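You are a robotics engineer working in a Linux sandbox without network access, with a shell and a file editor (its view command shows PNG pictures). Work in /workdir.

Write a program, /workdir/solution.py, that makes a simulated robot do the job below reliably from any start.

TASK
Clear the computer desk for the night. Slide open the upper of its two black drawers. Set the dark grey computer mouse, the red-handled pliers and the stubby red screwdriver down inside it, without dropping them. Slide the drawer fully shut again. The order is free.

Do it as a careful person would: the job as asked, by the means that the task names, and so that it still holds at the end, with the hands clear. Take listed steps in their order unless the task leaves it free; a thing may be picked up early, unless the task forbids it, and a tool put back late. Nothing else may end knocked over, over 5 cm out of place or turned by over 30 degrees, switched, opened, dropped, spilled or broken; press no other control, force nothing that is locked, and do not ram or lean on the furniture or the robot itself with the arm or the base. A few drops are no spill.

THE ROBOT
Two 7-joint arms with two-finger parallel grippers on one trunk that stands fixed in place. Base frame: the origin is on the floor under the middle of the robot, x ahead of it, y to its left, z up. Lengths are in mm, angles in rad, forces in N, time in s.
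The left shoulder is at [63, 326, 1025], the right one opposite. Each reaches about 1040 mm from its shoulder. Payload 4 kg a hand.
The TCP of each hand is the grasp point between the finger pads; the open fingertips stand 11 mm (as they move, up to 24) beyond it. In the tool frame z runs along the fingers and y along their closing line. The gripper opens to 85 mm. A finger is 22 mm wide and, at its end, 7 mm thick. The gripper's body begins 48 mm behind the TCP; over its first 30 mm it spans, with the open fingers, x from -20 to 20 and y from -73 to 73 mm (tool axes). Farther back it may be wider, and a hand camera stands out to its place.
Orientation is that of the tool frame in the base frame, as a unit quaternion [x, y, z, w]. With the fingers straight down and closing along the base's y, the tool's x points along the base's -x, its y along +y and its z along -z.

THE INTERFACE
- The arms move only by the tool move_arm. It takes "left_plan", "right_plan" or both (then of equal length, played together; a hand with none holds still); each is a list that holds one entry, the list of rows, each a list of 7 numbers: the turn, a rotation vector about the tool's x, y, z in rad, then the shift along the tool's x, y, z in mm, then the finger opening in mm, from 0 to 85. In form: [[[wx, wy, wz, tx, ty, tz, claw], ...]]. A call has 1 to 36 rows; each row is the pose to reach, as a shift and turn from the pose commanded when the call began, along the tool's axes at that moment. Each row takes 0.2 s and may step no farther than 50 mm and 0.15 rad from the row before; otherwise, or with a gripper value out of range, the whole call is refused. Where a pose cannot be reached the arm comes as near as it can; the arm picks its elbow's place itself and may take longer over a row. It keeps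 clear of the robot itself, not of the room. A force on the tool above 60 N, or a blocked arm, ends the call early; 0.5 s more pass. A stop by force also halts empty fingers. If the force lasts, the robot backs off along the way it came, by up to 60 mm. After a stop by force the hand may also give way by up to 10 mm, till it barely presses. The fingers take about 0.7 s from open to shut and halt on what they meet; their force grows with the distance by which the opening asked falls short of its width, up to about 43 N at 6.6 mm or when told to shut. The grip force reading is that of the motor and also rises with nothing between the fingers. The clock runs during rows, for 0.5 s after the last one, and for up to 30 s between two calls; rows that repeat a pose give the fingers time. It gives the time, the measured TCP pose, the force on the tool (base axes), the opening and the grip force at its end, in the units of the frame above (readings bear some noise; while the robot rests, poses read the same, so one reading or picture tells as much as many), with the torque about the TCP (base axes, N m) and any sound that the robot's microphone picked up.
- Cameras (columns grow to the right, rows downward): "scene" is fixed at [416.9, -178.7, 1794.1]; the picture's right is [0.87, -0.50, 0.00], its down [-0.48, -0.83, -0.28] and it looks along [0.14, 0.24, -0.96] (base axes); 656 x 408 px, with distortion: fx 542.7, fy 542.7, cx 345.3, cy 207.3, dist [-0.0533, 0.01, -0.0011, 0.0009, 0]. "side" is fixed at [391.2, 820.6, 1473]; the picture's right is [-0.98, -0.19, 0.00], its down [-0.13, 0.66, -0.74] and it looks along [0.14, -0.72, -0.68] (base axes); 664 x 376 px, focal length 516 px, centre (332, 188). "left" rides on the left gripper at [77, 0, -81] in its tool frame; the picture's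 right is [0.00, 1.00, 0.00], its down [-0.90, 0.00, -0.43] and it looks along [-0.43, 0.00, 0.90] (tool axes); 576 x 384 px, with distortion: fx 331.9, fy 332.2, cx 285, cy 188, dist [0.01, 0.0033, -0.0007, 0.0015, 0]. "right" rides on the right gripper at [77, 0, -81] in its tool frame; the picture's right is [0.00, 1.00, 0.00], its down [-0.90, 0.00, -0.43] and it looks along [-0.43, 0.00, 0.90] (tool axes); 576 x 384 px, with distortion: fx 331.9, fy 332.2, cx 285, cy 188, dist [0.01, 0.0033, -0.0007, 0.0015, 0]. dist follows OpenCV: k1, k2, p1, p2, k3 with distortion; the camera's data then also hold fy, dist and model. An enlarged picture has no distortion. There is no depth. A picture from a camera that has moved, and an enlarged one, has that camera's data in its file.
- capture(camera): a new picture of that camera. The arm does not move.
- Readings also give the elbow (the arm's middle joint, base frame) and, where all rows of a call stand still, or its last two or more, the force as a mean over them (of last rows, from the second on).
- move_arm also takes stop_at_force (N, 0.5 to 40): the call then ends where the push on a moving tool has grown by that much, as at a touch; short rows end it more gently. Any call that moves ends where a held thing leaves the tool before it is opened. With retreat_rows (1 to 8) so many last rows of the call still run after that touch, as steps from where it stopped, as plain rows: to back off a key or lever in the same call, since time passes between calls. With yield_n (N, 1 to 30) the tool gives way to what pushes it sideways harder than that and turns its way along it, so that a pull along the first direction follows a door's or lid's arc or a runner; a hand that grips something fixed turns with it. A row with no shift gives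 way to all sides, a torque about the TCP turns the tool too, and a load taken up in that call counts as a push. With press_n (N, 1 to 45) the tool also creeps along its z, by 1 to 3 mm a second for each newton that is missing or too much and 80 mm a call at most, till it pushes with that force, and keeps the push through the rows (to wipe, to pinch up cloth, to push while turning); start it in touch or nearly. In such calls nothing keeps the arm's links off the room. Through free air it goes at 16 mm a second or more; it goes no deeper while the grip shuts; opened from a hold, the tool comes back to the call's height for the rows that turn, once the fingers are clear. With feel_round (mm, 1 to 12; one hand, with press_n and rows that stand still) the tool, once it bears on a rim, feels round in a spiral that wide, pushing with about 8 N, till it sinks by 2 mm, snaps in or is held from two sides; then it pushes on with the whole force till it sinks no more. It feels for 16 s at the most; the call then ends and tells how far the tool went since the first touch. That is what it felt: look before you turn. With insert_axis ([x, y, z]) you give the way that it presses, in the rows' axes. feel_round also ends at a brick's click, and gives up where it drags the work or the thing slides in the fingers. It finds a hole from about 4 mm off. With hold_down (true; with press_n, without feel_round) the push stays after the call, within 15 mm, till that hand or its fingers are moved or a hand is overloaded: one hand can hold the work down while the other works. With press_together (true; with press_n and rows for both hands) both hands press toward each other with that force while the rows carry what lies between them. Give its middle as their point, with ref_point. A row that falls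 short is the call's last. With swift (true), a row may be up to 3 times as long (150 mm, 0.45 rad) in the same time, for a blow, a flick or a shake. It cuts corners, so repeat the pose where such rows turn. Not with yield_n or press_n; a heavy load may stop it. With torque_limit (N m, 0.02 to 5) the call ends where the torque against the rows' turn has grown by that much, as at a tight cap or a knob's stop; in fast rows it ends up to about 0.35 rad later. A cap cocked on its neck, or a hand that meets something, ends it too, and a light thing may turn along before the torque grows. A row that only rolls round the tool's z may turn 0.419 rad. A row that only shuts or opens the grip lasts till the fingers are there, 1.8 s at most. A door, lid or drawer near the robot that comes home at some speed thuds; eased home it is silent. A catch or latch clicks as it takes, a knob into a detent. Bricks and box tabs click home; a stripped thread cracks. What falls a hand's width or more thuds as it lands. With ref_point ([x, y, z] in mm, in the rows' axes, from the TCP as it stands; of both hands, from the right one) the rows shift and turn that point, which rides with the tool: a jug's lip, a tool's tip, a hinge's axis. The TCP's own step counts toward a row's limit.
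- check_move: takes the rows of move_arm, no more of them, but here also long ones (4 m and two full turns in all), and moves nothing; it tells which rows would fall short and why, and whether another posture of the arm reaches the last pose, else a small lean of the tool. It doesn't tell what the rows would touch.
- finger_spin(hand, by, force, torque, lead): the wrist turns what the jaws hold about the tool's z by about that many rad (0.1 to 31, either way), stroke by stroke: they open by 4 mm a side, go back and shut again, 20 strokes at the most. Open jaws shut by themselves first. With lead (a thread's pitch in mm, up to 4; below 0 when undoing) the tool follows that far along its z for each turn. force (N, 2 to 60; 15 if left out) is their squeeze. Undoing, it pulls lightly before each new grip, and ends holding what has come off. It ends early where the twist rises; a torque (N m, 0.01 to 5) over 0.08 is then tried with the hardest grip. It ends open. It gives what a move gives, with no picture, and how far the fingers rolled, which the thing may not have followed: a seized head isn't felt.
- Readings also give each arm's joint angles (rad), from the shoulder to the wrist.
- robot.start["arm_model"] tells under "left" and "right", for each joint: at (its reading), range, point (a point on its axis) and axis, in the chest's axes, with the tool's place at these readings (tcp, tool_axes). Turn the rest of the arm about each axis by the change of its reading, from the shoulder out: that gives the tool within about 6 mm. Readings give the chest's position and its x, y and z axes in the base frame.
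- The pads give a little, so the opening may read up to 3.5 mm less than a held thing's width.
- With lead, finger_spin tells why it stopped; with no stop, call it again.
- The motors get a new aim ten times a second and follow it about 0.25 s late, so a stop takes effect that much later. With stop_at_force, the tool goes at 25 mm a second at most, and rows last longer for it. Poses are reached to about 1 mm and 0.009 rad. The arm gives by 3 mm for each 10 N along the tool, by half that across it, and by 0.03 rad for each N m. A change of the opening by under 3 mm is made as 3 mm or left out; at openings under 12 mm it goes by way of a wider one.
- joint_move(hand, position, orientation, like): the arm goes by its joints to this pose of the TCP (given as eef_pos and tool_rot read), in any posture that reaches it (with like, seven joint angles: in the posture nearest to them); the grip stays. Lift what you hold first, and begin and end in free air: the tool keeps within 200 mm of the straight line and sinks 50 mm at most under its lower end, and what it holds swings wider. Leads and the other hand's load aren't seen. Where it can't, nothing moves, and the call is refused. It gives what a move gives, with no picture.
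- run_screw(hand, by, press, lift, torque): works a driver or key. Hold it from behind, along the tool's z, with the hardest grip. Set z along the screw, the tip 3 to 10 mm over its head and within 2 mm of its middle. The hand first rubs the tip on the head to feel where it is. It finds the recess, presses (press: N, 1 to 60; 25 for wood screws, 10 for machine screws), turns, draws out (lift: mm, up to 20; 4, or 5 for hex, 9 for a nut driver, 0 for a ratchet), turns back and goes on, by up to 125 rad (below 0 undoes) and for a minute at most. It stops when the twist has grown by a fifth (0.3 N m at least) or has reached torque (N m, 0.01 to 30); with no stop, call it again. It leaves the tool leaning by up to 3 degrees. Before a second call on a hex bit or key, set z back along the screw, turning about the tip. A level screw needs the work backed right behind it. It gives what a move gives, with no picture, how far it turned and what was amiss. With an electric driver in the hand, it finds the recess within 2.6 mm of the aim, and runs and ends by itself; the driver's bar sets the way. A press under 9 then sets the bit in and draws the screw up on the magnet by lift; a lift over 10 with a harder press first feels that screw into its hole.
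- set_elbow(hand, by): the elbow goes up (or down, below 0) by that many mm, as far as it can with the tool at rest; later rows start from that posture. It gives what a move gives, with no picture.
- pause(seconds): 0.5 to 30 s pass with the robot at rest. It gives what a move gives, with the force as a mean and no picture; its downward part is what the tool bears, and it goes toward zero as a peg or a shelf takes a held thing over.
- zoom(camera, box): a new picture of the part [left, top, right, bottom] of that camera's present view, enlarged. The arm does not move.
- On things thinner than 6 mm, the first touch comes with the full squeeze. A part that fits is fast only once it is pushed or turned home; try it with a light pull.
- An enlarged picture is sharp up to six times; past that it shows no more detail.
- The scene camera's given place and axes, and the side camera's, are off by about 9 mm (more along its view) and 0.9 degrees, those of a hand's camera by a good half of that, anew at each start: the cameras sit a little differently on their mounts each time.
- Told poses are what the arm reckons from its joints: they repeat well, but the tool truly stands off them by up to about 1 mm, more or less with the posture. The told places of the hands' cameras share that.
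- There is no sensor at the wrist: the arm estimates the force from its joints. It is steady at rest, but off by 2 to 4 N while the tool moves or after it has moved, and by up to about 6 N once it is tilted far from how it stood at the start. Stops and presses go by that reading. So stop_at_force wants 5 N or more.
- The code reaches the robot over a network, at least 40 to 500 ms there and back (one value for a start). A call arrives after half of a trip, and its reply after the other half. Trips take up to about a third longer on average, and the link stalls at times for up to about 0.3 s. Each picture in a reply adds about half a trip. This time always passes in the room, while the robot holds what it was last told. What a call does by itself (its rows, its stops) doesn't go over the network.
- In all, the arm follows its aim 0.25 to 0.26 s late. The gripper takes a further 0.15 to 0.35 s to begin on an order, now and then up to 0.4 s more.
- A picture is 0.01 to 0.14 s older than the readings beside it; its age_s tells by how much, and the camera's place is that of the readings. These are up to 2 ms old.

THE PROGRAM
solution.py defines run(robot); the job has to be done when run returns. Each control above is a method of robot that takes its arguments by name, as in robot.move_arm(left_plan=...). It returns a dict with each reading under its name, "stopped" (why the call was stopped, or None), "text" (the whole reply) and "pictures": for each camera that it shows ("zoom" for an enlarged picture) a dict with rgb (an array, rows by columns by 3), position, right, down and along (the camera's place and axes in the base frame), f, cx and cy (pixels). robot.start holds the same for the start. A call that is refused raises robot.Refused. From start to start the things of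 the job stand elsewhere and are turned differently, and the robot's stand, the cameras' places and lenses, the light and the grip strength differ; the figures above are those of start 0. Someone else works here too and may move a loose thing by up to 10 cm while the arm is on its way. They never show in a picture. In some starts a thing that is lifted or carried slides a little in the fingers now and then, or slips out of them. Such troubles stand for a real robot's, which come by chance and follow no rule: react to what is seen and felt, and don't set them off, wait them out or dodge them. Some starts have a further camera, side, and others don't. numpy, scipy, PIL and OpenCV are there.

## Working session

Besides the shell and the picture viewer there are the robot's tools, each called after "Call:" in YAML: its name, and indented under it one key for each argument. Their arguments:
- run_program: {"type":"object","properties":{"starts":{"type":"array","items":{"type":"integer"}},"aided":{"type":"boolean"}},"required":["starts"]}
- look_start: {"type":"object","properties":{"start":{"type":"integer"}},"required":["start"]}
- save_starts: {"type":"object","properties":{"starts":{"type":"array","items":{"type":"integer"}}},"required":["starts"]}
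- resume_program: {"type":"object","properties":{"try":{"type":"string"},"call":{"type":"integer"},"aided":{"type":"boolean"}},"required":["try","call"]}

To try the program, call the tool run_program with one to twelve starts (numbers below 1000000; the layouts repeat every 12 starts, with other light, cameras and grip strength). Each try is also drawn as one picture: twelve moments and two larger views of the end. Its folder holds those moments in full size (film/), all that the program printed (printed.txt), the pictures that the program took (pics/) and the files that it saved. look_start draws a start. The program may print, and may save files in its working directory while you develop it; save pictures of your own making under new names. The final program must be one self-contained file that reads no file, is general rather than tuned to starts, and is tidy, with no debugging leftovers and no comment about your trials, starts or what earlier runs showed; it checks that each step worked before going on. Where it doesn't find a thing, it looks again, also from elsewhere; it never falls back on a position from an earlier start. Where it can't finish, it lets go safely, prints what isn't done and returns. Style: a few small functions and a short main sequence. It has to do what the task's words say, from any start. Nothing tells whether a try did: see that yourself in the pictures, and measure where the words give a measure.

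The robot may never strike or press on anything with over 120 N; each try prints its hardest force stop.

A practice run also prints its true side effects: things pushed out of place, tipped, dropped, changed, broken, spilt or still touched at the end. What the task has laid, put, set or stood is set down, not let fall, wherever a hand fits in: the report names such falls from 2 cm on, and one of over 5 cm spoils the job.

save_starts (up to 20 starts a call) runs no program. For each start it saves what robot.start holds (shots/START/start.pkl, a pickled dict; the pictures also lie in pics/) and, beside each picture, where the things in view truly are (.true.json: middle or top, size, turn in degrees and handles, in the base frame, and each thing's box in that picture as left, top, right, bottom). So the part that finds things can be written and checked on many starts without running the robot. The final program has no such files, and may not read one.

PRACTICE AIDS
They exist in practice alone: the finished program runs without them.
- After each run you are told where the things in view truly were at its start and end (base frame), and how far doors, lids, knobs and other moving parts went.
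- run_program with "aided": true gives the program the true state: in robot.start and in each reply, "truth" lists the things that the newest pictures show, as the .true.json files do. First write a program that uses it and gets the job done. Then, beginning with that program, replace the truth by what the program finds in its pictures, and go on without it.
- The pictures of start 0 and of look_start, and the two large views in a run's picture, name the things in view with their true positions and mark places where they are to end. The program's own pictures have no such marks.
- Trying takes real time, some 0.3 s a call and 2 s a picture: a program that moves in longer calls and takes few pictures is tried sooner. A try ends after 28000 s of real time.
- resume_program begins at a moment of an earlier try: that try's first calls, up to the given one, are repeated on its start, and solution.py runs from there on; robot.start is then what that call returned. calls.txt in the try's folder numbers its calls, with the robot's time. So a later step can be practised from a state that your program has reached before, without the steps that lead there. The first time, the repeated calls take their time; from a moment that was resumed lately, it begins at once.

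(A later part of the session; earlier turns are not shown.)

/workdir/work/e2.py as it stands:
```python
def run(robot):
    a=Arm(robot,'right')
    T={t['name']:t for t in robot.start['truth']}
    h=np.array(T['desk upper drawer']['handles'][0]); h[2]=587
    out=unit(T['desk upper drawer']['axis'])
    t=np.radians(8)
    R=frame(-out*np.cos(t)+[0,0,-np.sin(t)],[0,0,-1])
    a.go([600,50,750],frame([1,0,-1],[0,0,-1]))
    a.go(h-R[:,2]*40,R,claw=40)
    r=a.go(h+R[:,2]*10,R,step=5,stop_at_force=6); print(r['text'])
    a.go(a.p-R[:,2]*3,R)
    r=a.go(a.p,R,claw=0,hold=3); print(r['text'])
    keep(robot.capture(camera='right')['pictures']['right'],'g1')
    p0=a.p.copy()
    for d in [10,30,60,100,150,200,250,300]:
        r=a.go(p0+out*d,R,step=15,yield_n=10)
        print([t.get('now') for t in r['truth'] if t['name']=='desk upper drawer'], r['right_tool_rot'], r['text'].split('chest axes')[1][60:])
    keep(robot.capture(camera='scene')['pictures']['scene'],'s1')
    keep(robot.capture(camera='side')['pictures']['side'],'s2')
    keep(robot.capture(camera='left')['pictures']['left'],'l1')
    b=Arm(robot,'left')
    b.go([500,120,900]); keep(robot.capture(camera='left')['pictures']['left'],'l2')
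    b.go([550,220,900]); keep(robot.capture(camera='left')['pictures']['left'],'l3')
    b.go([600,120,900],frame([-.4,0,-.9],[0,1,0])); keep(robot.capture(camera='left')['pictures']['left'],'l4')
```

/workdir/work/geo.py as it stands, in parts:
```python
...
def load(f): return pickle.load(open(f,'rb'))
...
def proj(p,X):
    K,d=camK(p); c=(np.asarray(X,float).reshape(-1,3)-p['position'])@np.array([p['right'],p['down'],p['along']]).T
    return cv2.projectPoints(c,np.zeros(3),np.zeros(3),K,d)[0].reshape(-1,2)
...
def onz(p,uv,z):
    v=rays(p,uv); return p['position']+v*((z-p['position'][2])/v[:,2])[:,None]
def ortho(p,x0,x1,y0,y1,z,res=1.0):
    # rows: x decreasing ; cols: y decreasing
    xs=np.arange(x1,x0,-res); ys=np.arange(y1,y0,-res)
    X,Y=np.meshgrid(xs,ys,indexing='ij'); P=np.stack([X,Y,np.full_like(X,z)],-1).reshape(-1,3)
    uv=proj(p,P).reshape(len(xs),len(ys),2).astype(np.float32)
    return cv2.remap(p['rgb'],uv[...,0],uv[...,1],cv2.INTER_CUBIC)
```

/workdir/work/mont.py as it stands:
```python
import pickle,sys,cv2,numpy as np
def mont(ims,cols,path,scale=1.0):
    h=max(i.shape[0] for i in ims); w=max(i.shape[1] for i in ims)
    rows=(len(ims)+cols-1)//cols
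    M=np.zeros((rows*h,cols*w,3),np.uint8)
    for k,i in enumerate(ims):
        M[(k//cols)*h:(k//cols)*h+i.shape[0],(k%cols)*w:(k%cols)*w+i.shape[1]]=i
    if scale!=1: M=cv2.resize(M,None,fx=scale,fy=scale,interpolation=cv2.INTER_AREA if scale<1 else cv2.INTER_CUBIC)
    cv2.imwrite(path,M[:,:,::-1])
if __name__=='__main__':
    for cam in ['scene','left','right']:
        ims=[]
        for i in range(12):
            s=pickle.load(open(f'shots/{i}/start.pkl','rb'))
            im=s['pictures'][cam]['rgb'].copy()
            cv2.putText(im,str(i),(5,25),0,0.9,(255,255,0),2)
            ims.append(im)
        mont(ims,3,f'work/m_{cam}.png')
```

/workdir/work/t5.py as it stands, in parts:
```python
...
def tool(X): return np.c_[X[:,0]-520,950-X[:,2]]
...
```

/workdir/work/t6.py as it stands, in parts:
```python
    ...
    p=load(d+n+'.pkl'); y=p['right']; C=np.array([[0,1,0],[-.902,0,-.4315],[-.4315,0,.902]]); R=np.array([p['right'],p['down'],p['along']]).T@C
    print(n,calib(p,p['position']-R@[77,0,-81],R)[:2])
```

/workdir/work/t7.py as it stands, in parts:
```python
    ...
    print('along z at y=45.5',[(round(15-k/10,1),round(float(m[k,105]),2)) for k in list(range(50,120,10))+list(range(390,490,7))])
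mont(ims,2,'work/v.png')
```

```bash
cd /workdir; cat > work/t8.py <<'E'
import sys,glob,json; sys.path.insert(0,'work')
from geo import *
from scipy.spatial.transform import Rotation as Rot
from scipy.ndimage import map_coordinates
np.set_printoptions(precision=2)
def calib(p,tcp,R,y0=44.0,y1=49.3,z0=-24,z1=10.8,x=11):
    g=np.log(cv2.GaussianBlur(p['rgb'].mean(2).astype(np.float32),(0,0),1)+10)
    pairs=[]
    for z in np.linspace(z0+2,z1-2,6): pairs+=[[(y0+.6,z),(y0-.6,z)],[(y1-.6,z),(y1+.6,z)]]
    for y in np.linspace(y0+1,y1-1,4): pairs+=[[(y,z0+.6),(y,z0-.6)],[(y,z1-1),(y,z1+1)]]
    P=np.array([[(x,s*y,z) for y,z in pr] for pr in pairs for s in (1,-1)]).reshape(-1,3)@R.T+tcp
    best=np.zeros(3); C=np.array([p['right'],p['down'],p['along']])
    for step,n in ((np.array([.8,.8,2]),14),(np.array([.2,.2,.4]),6)):
        ax=np.arange(-n,n+1)
        G=(np.stack(np.meshgrid(ax,ax,ax),-1).reshape(-1,3)*step)@C+best
        uv=proj(p,P[None]-G[:,None])
        v=map_coordinates(g,[uv[:,1],uv[:,0]],order=1,mode='nearest').reshape(len(G),-1,2)
        sc=np.tanh((v[...,0]-v[...,1])/.6).mean(1); best=G[sc.argmax()]
    return best@R,sc.max(),C@best
if __name__=='__main__':
  A=[];S=[];B=[]
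  for d in sorted(glob.glob('shots/*'),key=lambda d:int(d[6:])):
    s=load(d+'/start.pkl')
    if 'side' not in s['pictures']: print('no side',d)
    for side in ('left','right'):
        p=s['pictures'][side]; R=Rot.from_quat(s[side+'_tool_rot']).as_matrix()
        e,sc,c=calib(p,np.array(s[side+'_eef_pos']),R); A.append(e);S.append(sc);B.append(c)
  print(np.mean(A,0),np.std(A,0),np.mean(B,0),np.std(B,0),np.abs(B).max(0),np.sort(S)[:10],np.median(S))
  print(np.array(A)[:10])
  import collections
  print(collections.Counter((load(d+'/start.pkl')['pictures']['left']['f'],load(d+'/start.pkl')['pictures']['left']['cx']) for d in glob.glob('shots/*')).most_common(4))
E
time python3 work/t8.py
```

```text
[0.07 0.24 2.74] [4.13 3.42 6.42] [ 0.24 -1.25  2.44] [3.42 3.13 6.96] [ 8.8 10.4 18.8] [0.48 0.53 0.55 0.55 0.55 0.55 0.56 0.57 0.58 0.58] 0.7157097
[[-1.95 -1.    1.29]
 [ 4.24  0.8  -2.85]
 [ 1.86  3.6   3.99]
 [-0.76 -3.2   7.17]
 [-0.82  0.03 14.68]
 [ 0.88 -4.4   8.84]
 [-1.26 -4.59  9.15]
 [-4.28 -4.59 10.37]
 [ 1.14 -3.4   3.2 ]
 [ 0.28 -5.21  5.  ]]
[((331.9, 285.0), 80)]
real	2m18.228s
user	1m51.192s
sys	0m50.031s
```

```bash
cd /workdir; cat > work/t9.py <<'E'
import sys,glob,json; sys.path.insert(0,'work')
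from geo import *
from mont import mont
np.set_printoptions(precision=2)
def truth(d):
    T={}
    for f in glob.glob(d+'/pics/*.true.json'):
        for t in json.load(open(f))['things']: T[t['name']]=t
    return T
def deskframe(T):
    t=T['desk upper drawer']; yaw=np.radians(T['computer mouse']['yaw']+1.0)
    return np.array(t['handles'][0][:2]),yaw
def ortho_desk(p,o,yaw,u0,u1,v0,v1,z,res):
    U,V=np.meshgrid(np.arange(u1,u0,-res),np.arange(v1,v0,-res),indexing='ij')
    c,s=np.cos(yaw),np.sin(yaw)
    P=np.stack([o[0]+c*U-s*V,o[1]+s*U+c*V,np.full_like(U,z)],-1).reshape(-1,3)
    uv=proj(p,P).reshape(*U.shape,2).astype(np.float32)
    return cv2.remap(p['rgb'],uv[...,0],uv[...,1],cv2.INTER_LINEAR)
if __name__=='__main__':
    acc=[]; ims=[]
    for d in sorted(glob.glob('shots/*'),key=lambda d:int(d[6:])):
        s=load(d+'/start.pkl'); T=truth(d); o,yaw=deskframe(T)
        im=ortho_desk(s['pictures']['scene'],o,yaw,-300,700,-800,900,750,2.)
        acc.append(im)
    A=np.array(acc).astype(np.float32); A[A.sum(-1)==0]=np.nan
    m=np.nan_to_num(np.nanmedian(A,0)).astype(np.uint8).copy()
    for k in range(0,1700,100):
        cv2.line(m,(k//2,0),(k//2,8),(0,255,255)); cv2.putText(m,str(900-k),(k//2+2,18),0,.35,(255,255,0))
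        cv2.line(m,(0,k//2),(8,k//2),(0,255,255)); cv2.putText(m,str(700-k),(10,k//2+4),0,.35,(255,255,0))
    mont([m,acc[7],acc[3],acc[19]],2,'work/v.png')
E
python3 work/t9.py 2>/dev/null
```

```text
(no output)
```

View /workdir/work/v.png

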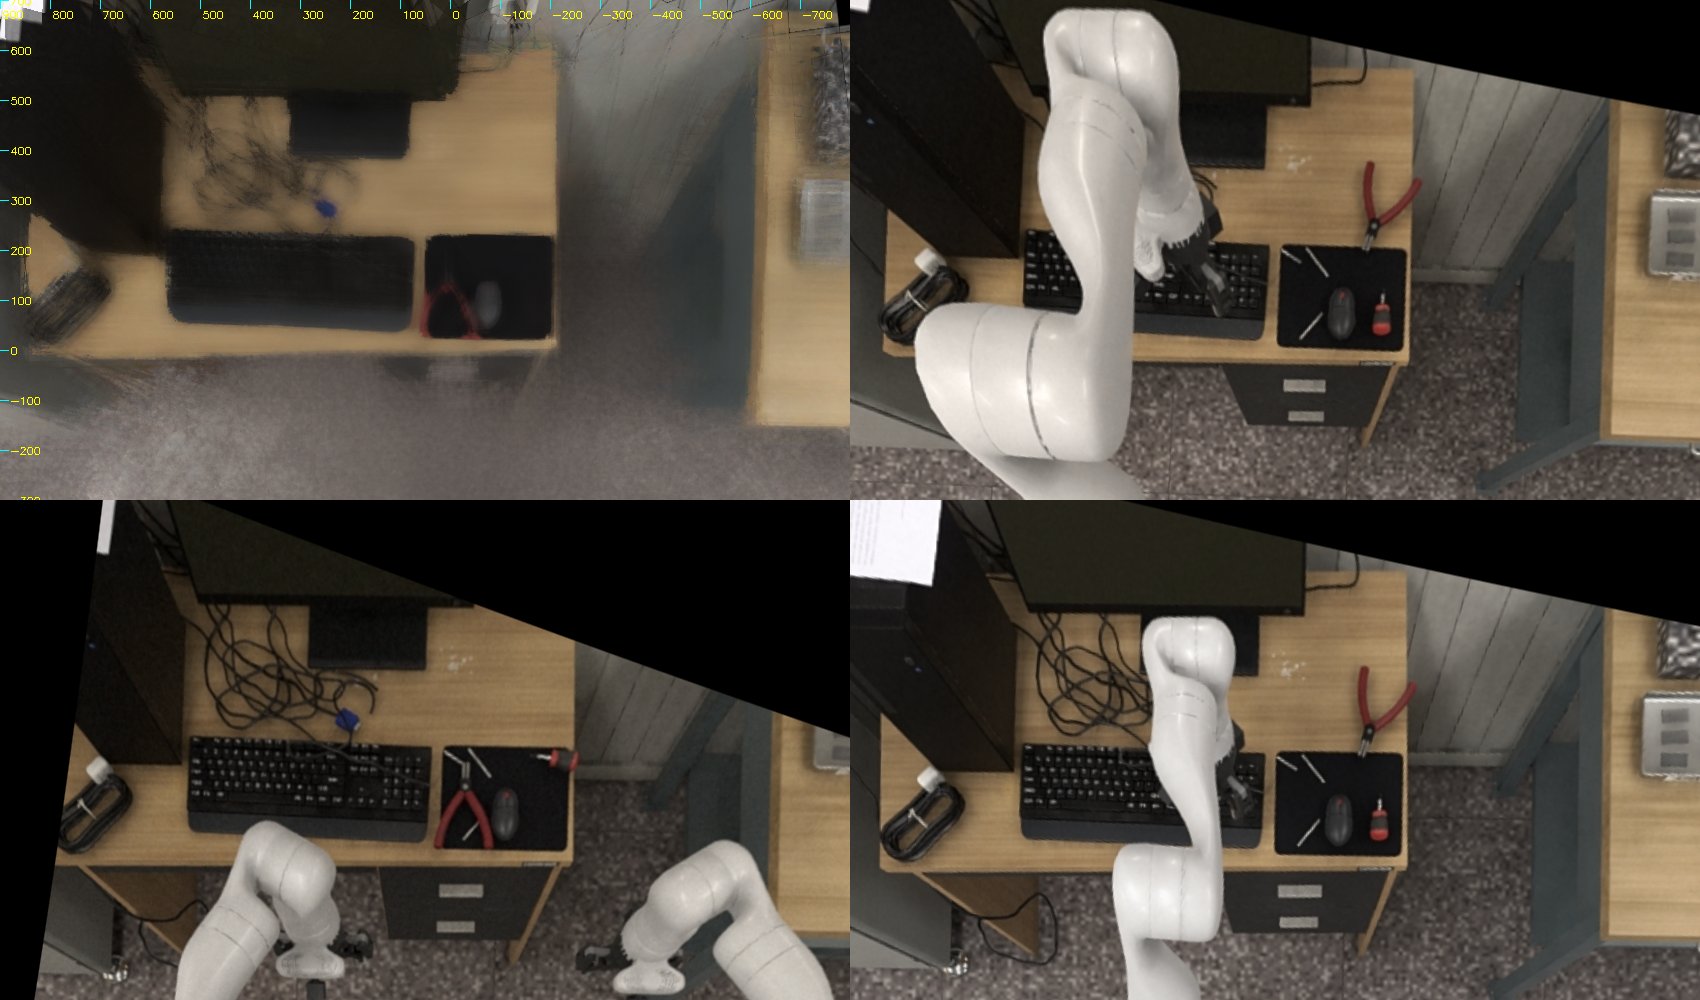

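```bash
cd /workdir; cat > work/t10.py <<'E'
import sys,glob,json; sys.path.insert(0,'work')
from geo import *
from mont import mont
S=[load(d+'/start.pkl')['pictures']['scene'] for d in glob.glob('shots/*')]
ims=[]
for z in (700,740,780):
    A=np.array([ortho(p,-200,300,-600,600,z,2.) for p in S]).astype(np.float32); A[A.sum(-1)==0]=np.nan
    m=np.nan_to_num(np.nanmedian(A,0)); m=np.clip(m*1.6,0,255).astype(np.uint8).copy()
    for k in range(0,1200,100):
        cv2.line(m,(k//2,0),(k//2,8),(0,255,255)); cv2.putText(m,str(600-k),(k//2+2,18),0,.35,(255,255,0))
        cv2.line(m,(0,k//2),(8,k//2),(0,255,255)); cv2.putText(m,str(300-k),(10,k//2+4),0,.35,(255,255,0))
    ims.append(m)
mont(ims,3,'work/v.png')
# plate edge from the side camera of run 3 and others
s2=load('runs/003_start0/s2.pkl')
for z in (700,740,780): print(z,onz(s2,[(1849-1328,376),(1839-1328,200)],z),onz(s2,[(1843-1328,376)],z-25))
E
python3 work/t10.py 2>/dev/null
```

```text
700 [[174.4 370.4 700. ]
 [166.8 -40.1 700. ]] [[177.1 357.7 675. ]]
740 [[185.7 393.7 740. ]
 [178.4   4.4 740. ]] [[187.8 380.9 715. ]]
780 [[196.9 417.  780. ]
 [190.   48.9 780. ]] [[198.5 404.1 755. ]]
```

View /workdir/work/v.png

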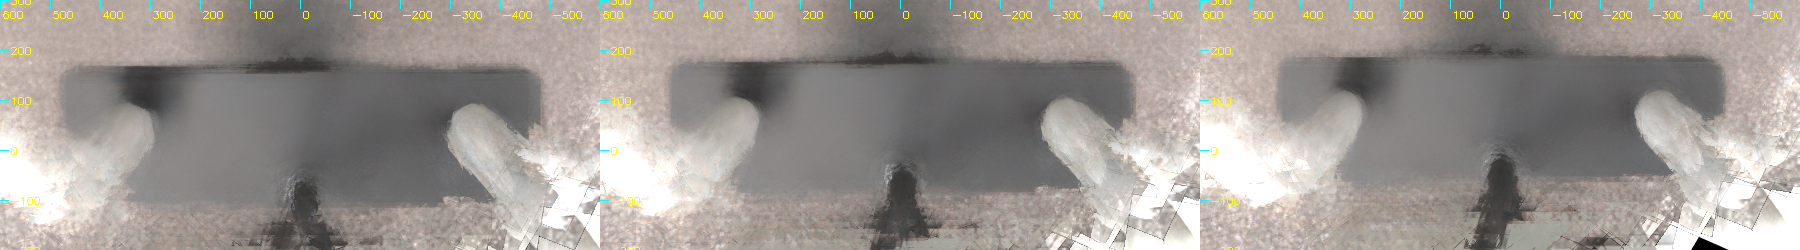

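```bash
cd /workdir; mkdir -p src; cat > src/a_head.py <<'E'
"""Put the mouse, the pliers and the screwdriver into the desk's upper drawer.

Lengths are in mm. A place is (x, y, yaw) in the base frame, a pose is a 4 x 4 matrix.
The desk's frame stands on the floor under the shut upper handle, with x into the desk.
"""
import itertools
from types import SimpleNamespace

import cv2
import numpy as np
from scipy.spatial.transform import Rotation

DESK_TOP, MAT_TOP, HANDLE_Z, PANEL_TOP, DRAWER_FLOOR = 750, 753, 587, 716, 470


class Trouble(Exception):
    """A step did not work."""


# ---------------------------------------------------------------- geometry

def shift(x=0, y=0, z=0):
    offset = np.stack(np.broadcast_arrays(x, y, z), -1)
    pose = np.tile(np.eye(4), offset.shape[:-1] + (1, 1))
    pose[..., :3, 3] = offset
    return pose


def turn(axis, angle):
    pose = np.tile(np.eye(4), np.shape(angle) + (1, 1))
    pose[..., :3, :3] = Rotation.from_rotvec(np.multiply.outer(angle, np.eye(3)[axis])).as_matrix()
    return pose


def placed(place, z=0):
    return shift(place[0], place[1], z) @ turn(2, place[2])


def moved(pose, points):
    return np.asarray(points, float) @ np.swapaxes(pose[..., :3, :3], -1, -2) + pose[..., None, :3, 3]


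def grid(*axes):
    """Every combination of the given values, as one array for each axis."""
    return np.array(list(itertools.product(*axes)), float).T

E
cat > src/b_see.py <<'E'

# ---------------------------------------------------------------- seeing

LIGHT, RED, WOOD, GREY = range(4)


def edge(line, z, colour, gaps, spacing=9, mirror=True):
    """Point pairs astride a line, rows of (inside, outside, colour); inside is on its left."""
    line, pairs = np.array(line, float), []
    for start, end in zip(line, line[1:]):
        length = np.linalg.norm(end - start)
        left = np.array([start[1] - end[1], end[0] - start[0]]) / length
        count = max(1, round(length / spacing))
        for k, gap in itertools.product(range(count), gaps):
            point = start + (end - start) * (k + 0.5) / count
            pairs.append([*point + gap * left, z, *point - gap * left, z, colour])
    pairs = np.array(pairs)
    return np.vstack([pairs, pairs * [1, -1, 1, 1, -1, 1, 1]]) if mirror else pairs


class View:
    """A picture without distortion, with a map for each colour that the finders use."""

    def __init__(self, picture, mount_error=0):
        f, cx, cy = picture["f"], picture["cx"], picture["cy"]
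        lens = np.array([[f, 0, cx], [0, picture.get("fy", f), cy], [0, 0, 1]])
        rgb = cv2.undistort(picture["rgb"], lens, np.array(picture.get("dist", np.zeros(5))))
        self.eye = picture["position"] + mount_error
        self.axes = np.array([picture["right"], picture["down"], picture["along"]])
        self.lens = lens @ self.axes
        red, green, blue = np.log(cv2.GaussianBlur(np.float32(rgb), (0, 0), 0.8) + 12).transpose(2, 0, 1)
        light, warm, yellow = (red + green + blue) / 3, red - green, green - blue
        tint = np.maximum(np.hypot(warm, yellow) - 0.12, 0)
        maps = [light / 0.6, np.maximum(warm - np.abs(yellow) - 0.08, 0) / 0.25,
                np.maximum(yellow - 0.08, 0) / 0.15, (light - 5 * tint) / 0.4]
        self.maps = np.float32(maps)
        self.maps[:, [0, -1]] = self.maps[:, :, [0, -1]] = np.nan

    def read(self, colours, points, offsets=((0, 0, 0),)):
        """The colour maps at these points, a row for each offset; NaN outside the picture."""
        at = np.float32(self.lens @ (points - self.eye).T)[:, None] + np.float32(self.lens @ np.transpose(offsets))[..., None]
        rows, columns = self.maps.shape[1:]
        depth = np.maximum(at[2], 1)
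        column, row = np.clip(at[0] / depth, 0, columns - 1), np.clip(at[1] / depth, 0, rows - 1)
        return cv2.remap(self.maps.reshape(-1, columns), column, row + np.float32(colours * rows),
                         cv2.INTER_LINEAR, borderMode=cv2.BORDER_REPLICATE)

    def match(self, pairs, pose, offsets):
        """How well the pairs show their contrast, from -1 to 1, for each offset of the pose."""
        inside, outside = (self.read(pairs[:, 6], moved(pose, pairs[:, k:k + 3]), offsets) for k in (0, 3))
        contrast = np.tanh(inside - outside)
        seen = np.isfinite(contrast).sum(1)
        return np.nansum(contrast, 1) / np.maximum(seen, 0.8 * len(pairs))

    def fit(self, pairs, z, spots, yaws, step):
        """The best place of a model among these spots and yaws, refined, and its match."""
        def best(spots, yaws):
            offsets = np.column_stack([spots, np.full(len(spots), z)])
            scores = [self.match(pairs, turn(2, yaw), offsets) for yaw in yaws]
            return sorted(((s.max(), *spots[s.argmax()], yaw) for s, yaw in zip(scores, yaws)), reverse=True)

        def refined(score, x, y, yaw):
            for scale in (0.5, 0.25, 0.12, 0.06):
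                near = np.arange(-2, 3) * scale
                score, x, y, yaw = best(grid(x + near * step, y + near * step).T, yaw + near * (yaws[1] - yaws[0]))[0]
            return score, x, y, yaw

        score, *place = max(refined(*found) for found in best(spots, yaws)[:5])
        return np.array(place), score


def mount_error(picture, tool):
    """How far a hand's camera sits from its told place (tool axes), by the open pads' light sides."""
    outline = [(-26.5, 44), (8.3, 44), (8.3, 49.3), (-26.5, 49.3), (-26.5, 44)]
    pads = np.vstack([edge(outline[k:k + 2], -11, LIGHT, [0.7], 1.5 if k % 2 else 6) for k in range(4)])
    view, error = View(picture), np.zeros(3)
    for step, count in (((1, 1, 2), 13), ((0.25, 0.25, 0.5), 5)):
        near = np.arange(-count, count + 1)
        errors = error + grid(near, near, near).T * step @ view.axes
        scores = view.match(pads, tool @ turn(1, -np.pi / 2), -errors)
        error = errors[scores.argmax()]
    return error @ tool[:3, :3], scores.max()


DESK_CORNER = np.vstack([
    edge([(0, 500), (0, -211)], DESK_TOP, WOOD, [14], 25, mirror=False),
    edge([(240, -211), (450, -211)], DESK_TOP, WOOD, [14], 25, mirror=False),
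    edge([(22, 53), (22, -203), (232, -203), (232, 53), (22, 53)][::-1], DESK_TOP, WOOD, [8], 20, mirror=False)])
HANDLE = np.vstack([
    edge([(22, 0), (22, 48)], 594, LIGHT, [2, 5]),
    edge([(22, 48), (0, 48)], 590, LIGHT, [2, 5], 4),
    edge([(0, 48), (0, 0)], 580, LIGHT, [2, 5])])
DESK_EDGE = edge([(3, 300), (3, -200)], DESK_TOP - 26, WOOD, [2, 5], 15, mirror=False)

LOOKS = {
    "pliers": np.vstack([
        edge([(-16, 0), (-8, 12.5), (-25.5, 25), (-45.5, 37), (-75.5, 49), (-95.5, 54.5), (-119, 58), (-120.5, 42),
              (-95.5, 38), (-75.5, 32), (-45.5, 18.5), (-25.5, 7)], 10, RED, [2, 6], 14),
        edge([(49, 0), (49, 7), (18, 7)], 14, GREY, [2.5])]),
    "mouse": np.vstack([
        edge([(51, 0), (48, 9), (42, 16), (30, 22), (15, 25), (0, 26.5), (-15, 27), (-30, 24), (-42, 17), (-48, 10),
              (-51, 0)], 12, GREY, [3, 7], 14),
        edge([(35, 0), (35, 3.5), (23, 3.5), (23, 0)], 31, RED, [3], 5)]),
    "screwdriver": np.vstack([
        edge([(10, 0), (9, 13), (-5, 13.5), (-5, 0)], 16, RED, [2, 5], 6),
        edge([(-38, 0), (-38, 16.5), (-45, 13), (-47.5, 0)], 16, RED, [3], 6),
        edge([(-7, 14), (-25, 17.5), (-36, 17.5)], 16, GREY, [2, 5]),
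        edge([(35, 2.7), (12, 2.7)], 16, GREY, [2.5], 8)])}
E
cat > work/tp.py <<'E'
import sys,glob,json,time,pickle; sys.path.insert(0,'work')
from t9 import truth,deskframe,load
exec(open('src/a_head.py').read()+open('src/b_see.py').read())
np.set_printoptions(precision=2,suppress=True,linewidth=200)
NAMES={'pliers':'pliers','mouse':'computer mouse','screwdriver':'stubby screwdriver'}
def trueplace(T,n):
    t=T[NAMES[n]]; yaw=np.radians(t['yaw']); c=np.array(t['centre'][:2])
    if n=='pliers': c=moved(placed([*c,yaw]),[[36,-26,0]])[0,:2]
    return np.r_[c,yaw]
def wrap(a): return (a+np.pi)%(2*np.pi)-np.pi
def err(p,t): return np.r_[p[:2]-t[:2],np.degrees(wrap(p[2]-t[2]))]
def pose_of(r,side):
    P=shift(*r[side+'_eef_pos']); P[:3,:3]=Rotation.from_quat(r[side+'_tool_rot']).as_matrix(); return P
if __name__=='__main__':
  print(len(DESK_CORNER),{k:len(v) for k,v in LOOKS.items()})
  ds=sorted(glob.glob('shots/*'),key=lambda d:int(d[6:]))
  E=[]
  for d in ds[:int(sys.argv[1])]:
    s=load(d+'/start.pkl'); T=truth(d); o,yaw=deskframe(T); t0=time.time()
    v=View(s['pictures']['scene'])
    desk,sc=v.fit(DESK_CORNER,0,grid(np.arange(0,1100,15),np.arange(-1000,1000,15)).T,np.radians(np.arange(-90,91,4)),15)
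    e=err(desk,np.r_[o,yaw]); line=f'{d} {time.time()-t0:.1f}s desk {e} {sc:.2f}'; row=[*e,sc]
    spots=moved(placed(desk),grid(np.arange(10,480,6),np.arange(-220,400,6),[0]).T)[:,:2]
    for n in LOOKS:
        p,sc=v.fit(LOOKS[n],MAT_TOP,spots,np.radians(np.arange(0,360,8)),6)
        p=np.r_[moved(placed([*o,yaw])@np.linalg.inv(placed(desk)),[[*p[:2],0]])[0,:2],p[2]+yaw-desk[2]]
        e=err(p,trueplace(T,n)); line+=f' | {n[:3]} {e.round(0)} {sc:.2f}'; row+=[*e,sc]
    E.append(row)
    if len(E)<5 or np.abs(np.array(row[4:]).reshape(3,4)[:,:3]).max()>12: print(line,round(time.time()-t0,1),flush=True)
  E=np.array(E); print('median',np.median(E,0)); print('max',np.abs(E).max(0)); print('min',E[:,3::4].min(0))
E
time python3 work/tp.py 24
```

```text
82 {'pliers': 80, 'mouse': 48, 'screwdriver': 54}
shots/0 1.0s desk [12.4  14.15 -1.  ] 0.84 | pli [ 2. -3.  1.] 0.76 | mou [ 3. -4.  3.] 0.87 | scr [ 8. -5.  3.] 0.73 2.3
shots/1 0.7s desk [-2.8  17.35 -1.  ] 0.84 | pli [ 1. -5.  1.] 0.81 | mou [ 2. -5.  1.] 0.85 | scr [ 6. -4.  0.] 0.71 1.8
shots/2 0.6s desk [ 2.75 -2.45  0.  ] 0.83 | pli [ 2. -4.  0.] 0.82 | mou [-0. -3. -1.] 0.91 | scr [ 3. -3.  0.] 0.84 1.8
shots/3 0.7s desk [-22.6  -31.95  -0.28] 0.73 | pli [ 1. -1.  1.] 0.68 | mou [ 3. -1. -2.] 0.74 | scr [-1. -3.  9.] 0.67 1.9
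median [-0.38  3.35 -0.74  0.83  2.02 -2.71  1.1   0.79  1.15 -2.56  0.22  0.87  2.51 -2.65 -0.14  0.74]
max [23.25 31.95  1.72  0.89  3.56  5.16  2.    0.84  4.6   5.87  3.4   0.91  8.52  7.94  9.24  0.84]
min [0.7  0.68 0.74 0.56]
real	0m51.956s
user	1m2.019s
sys	0m3.433s
```

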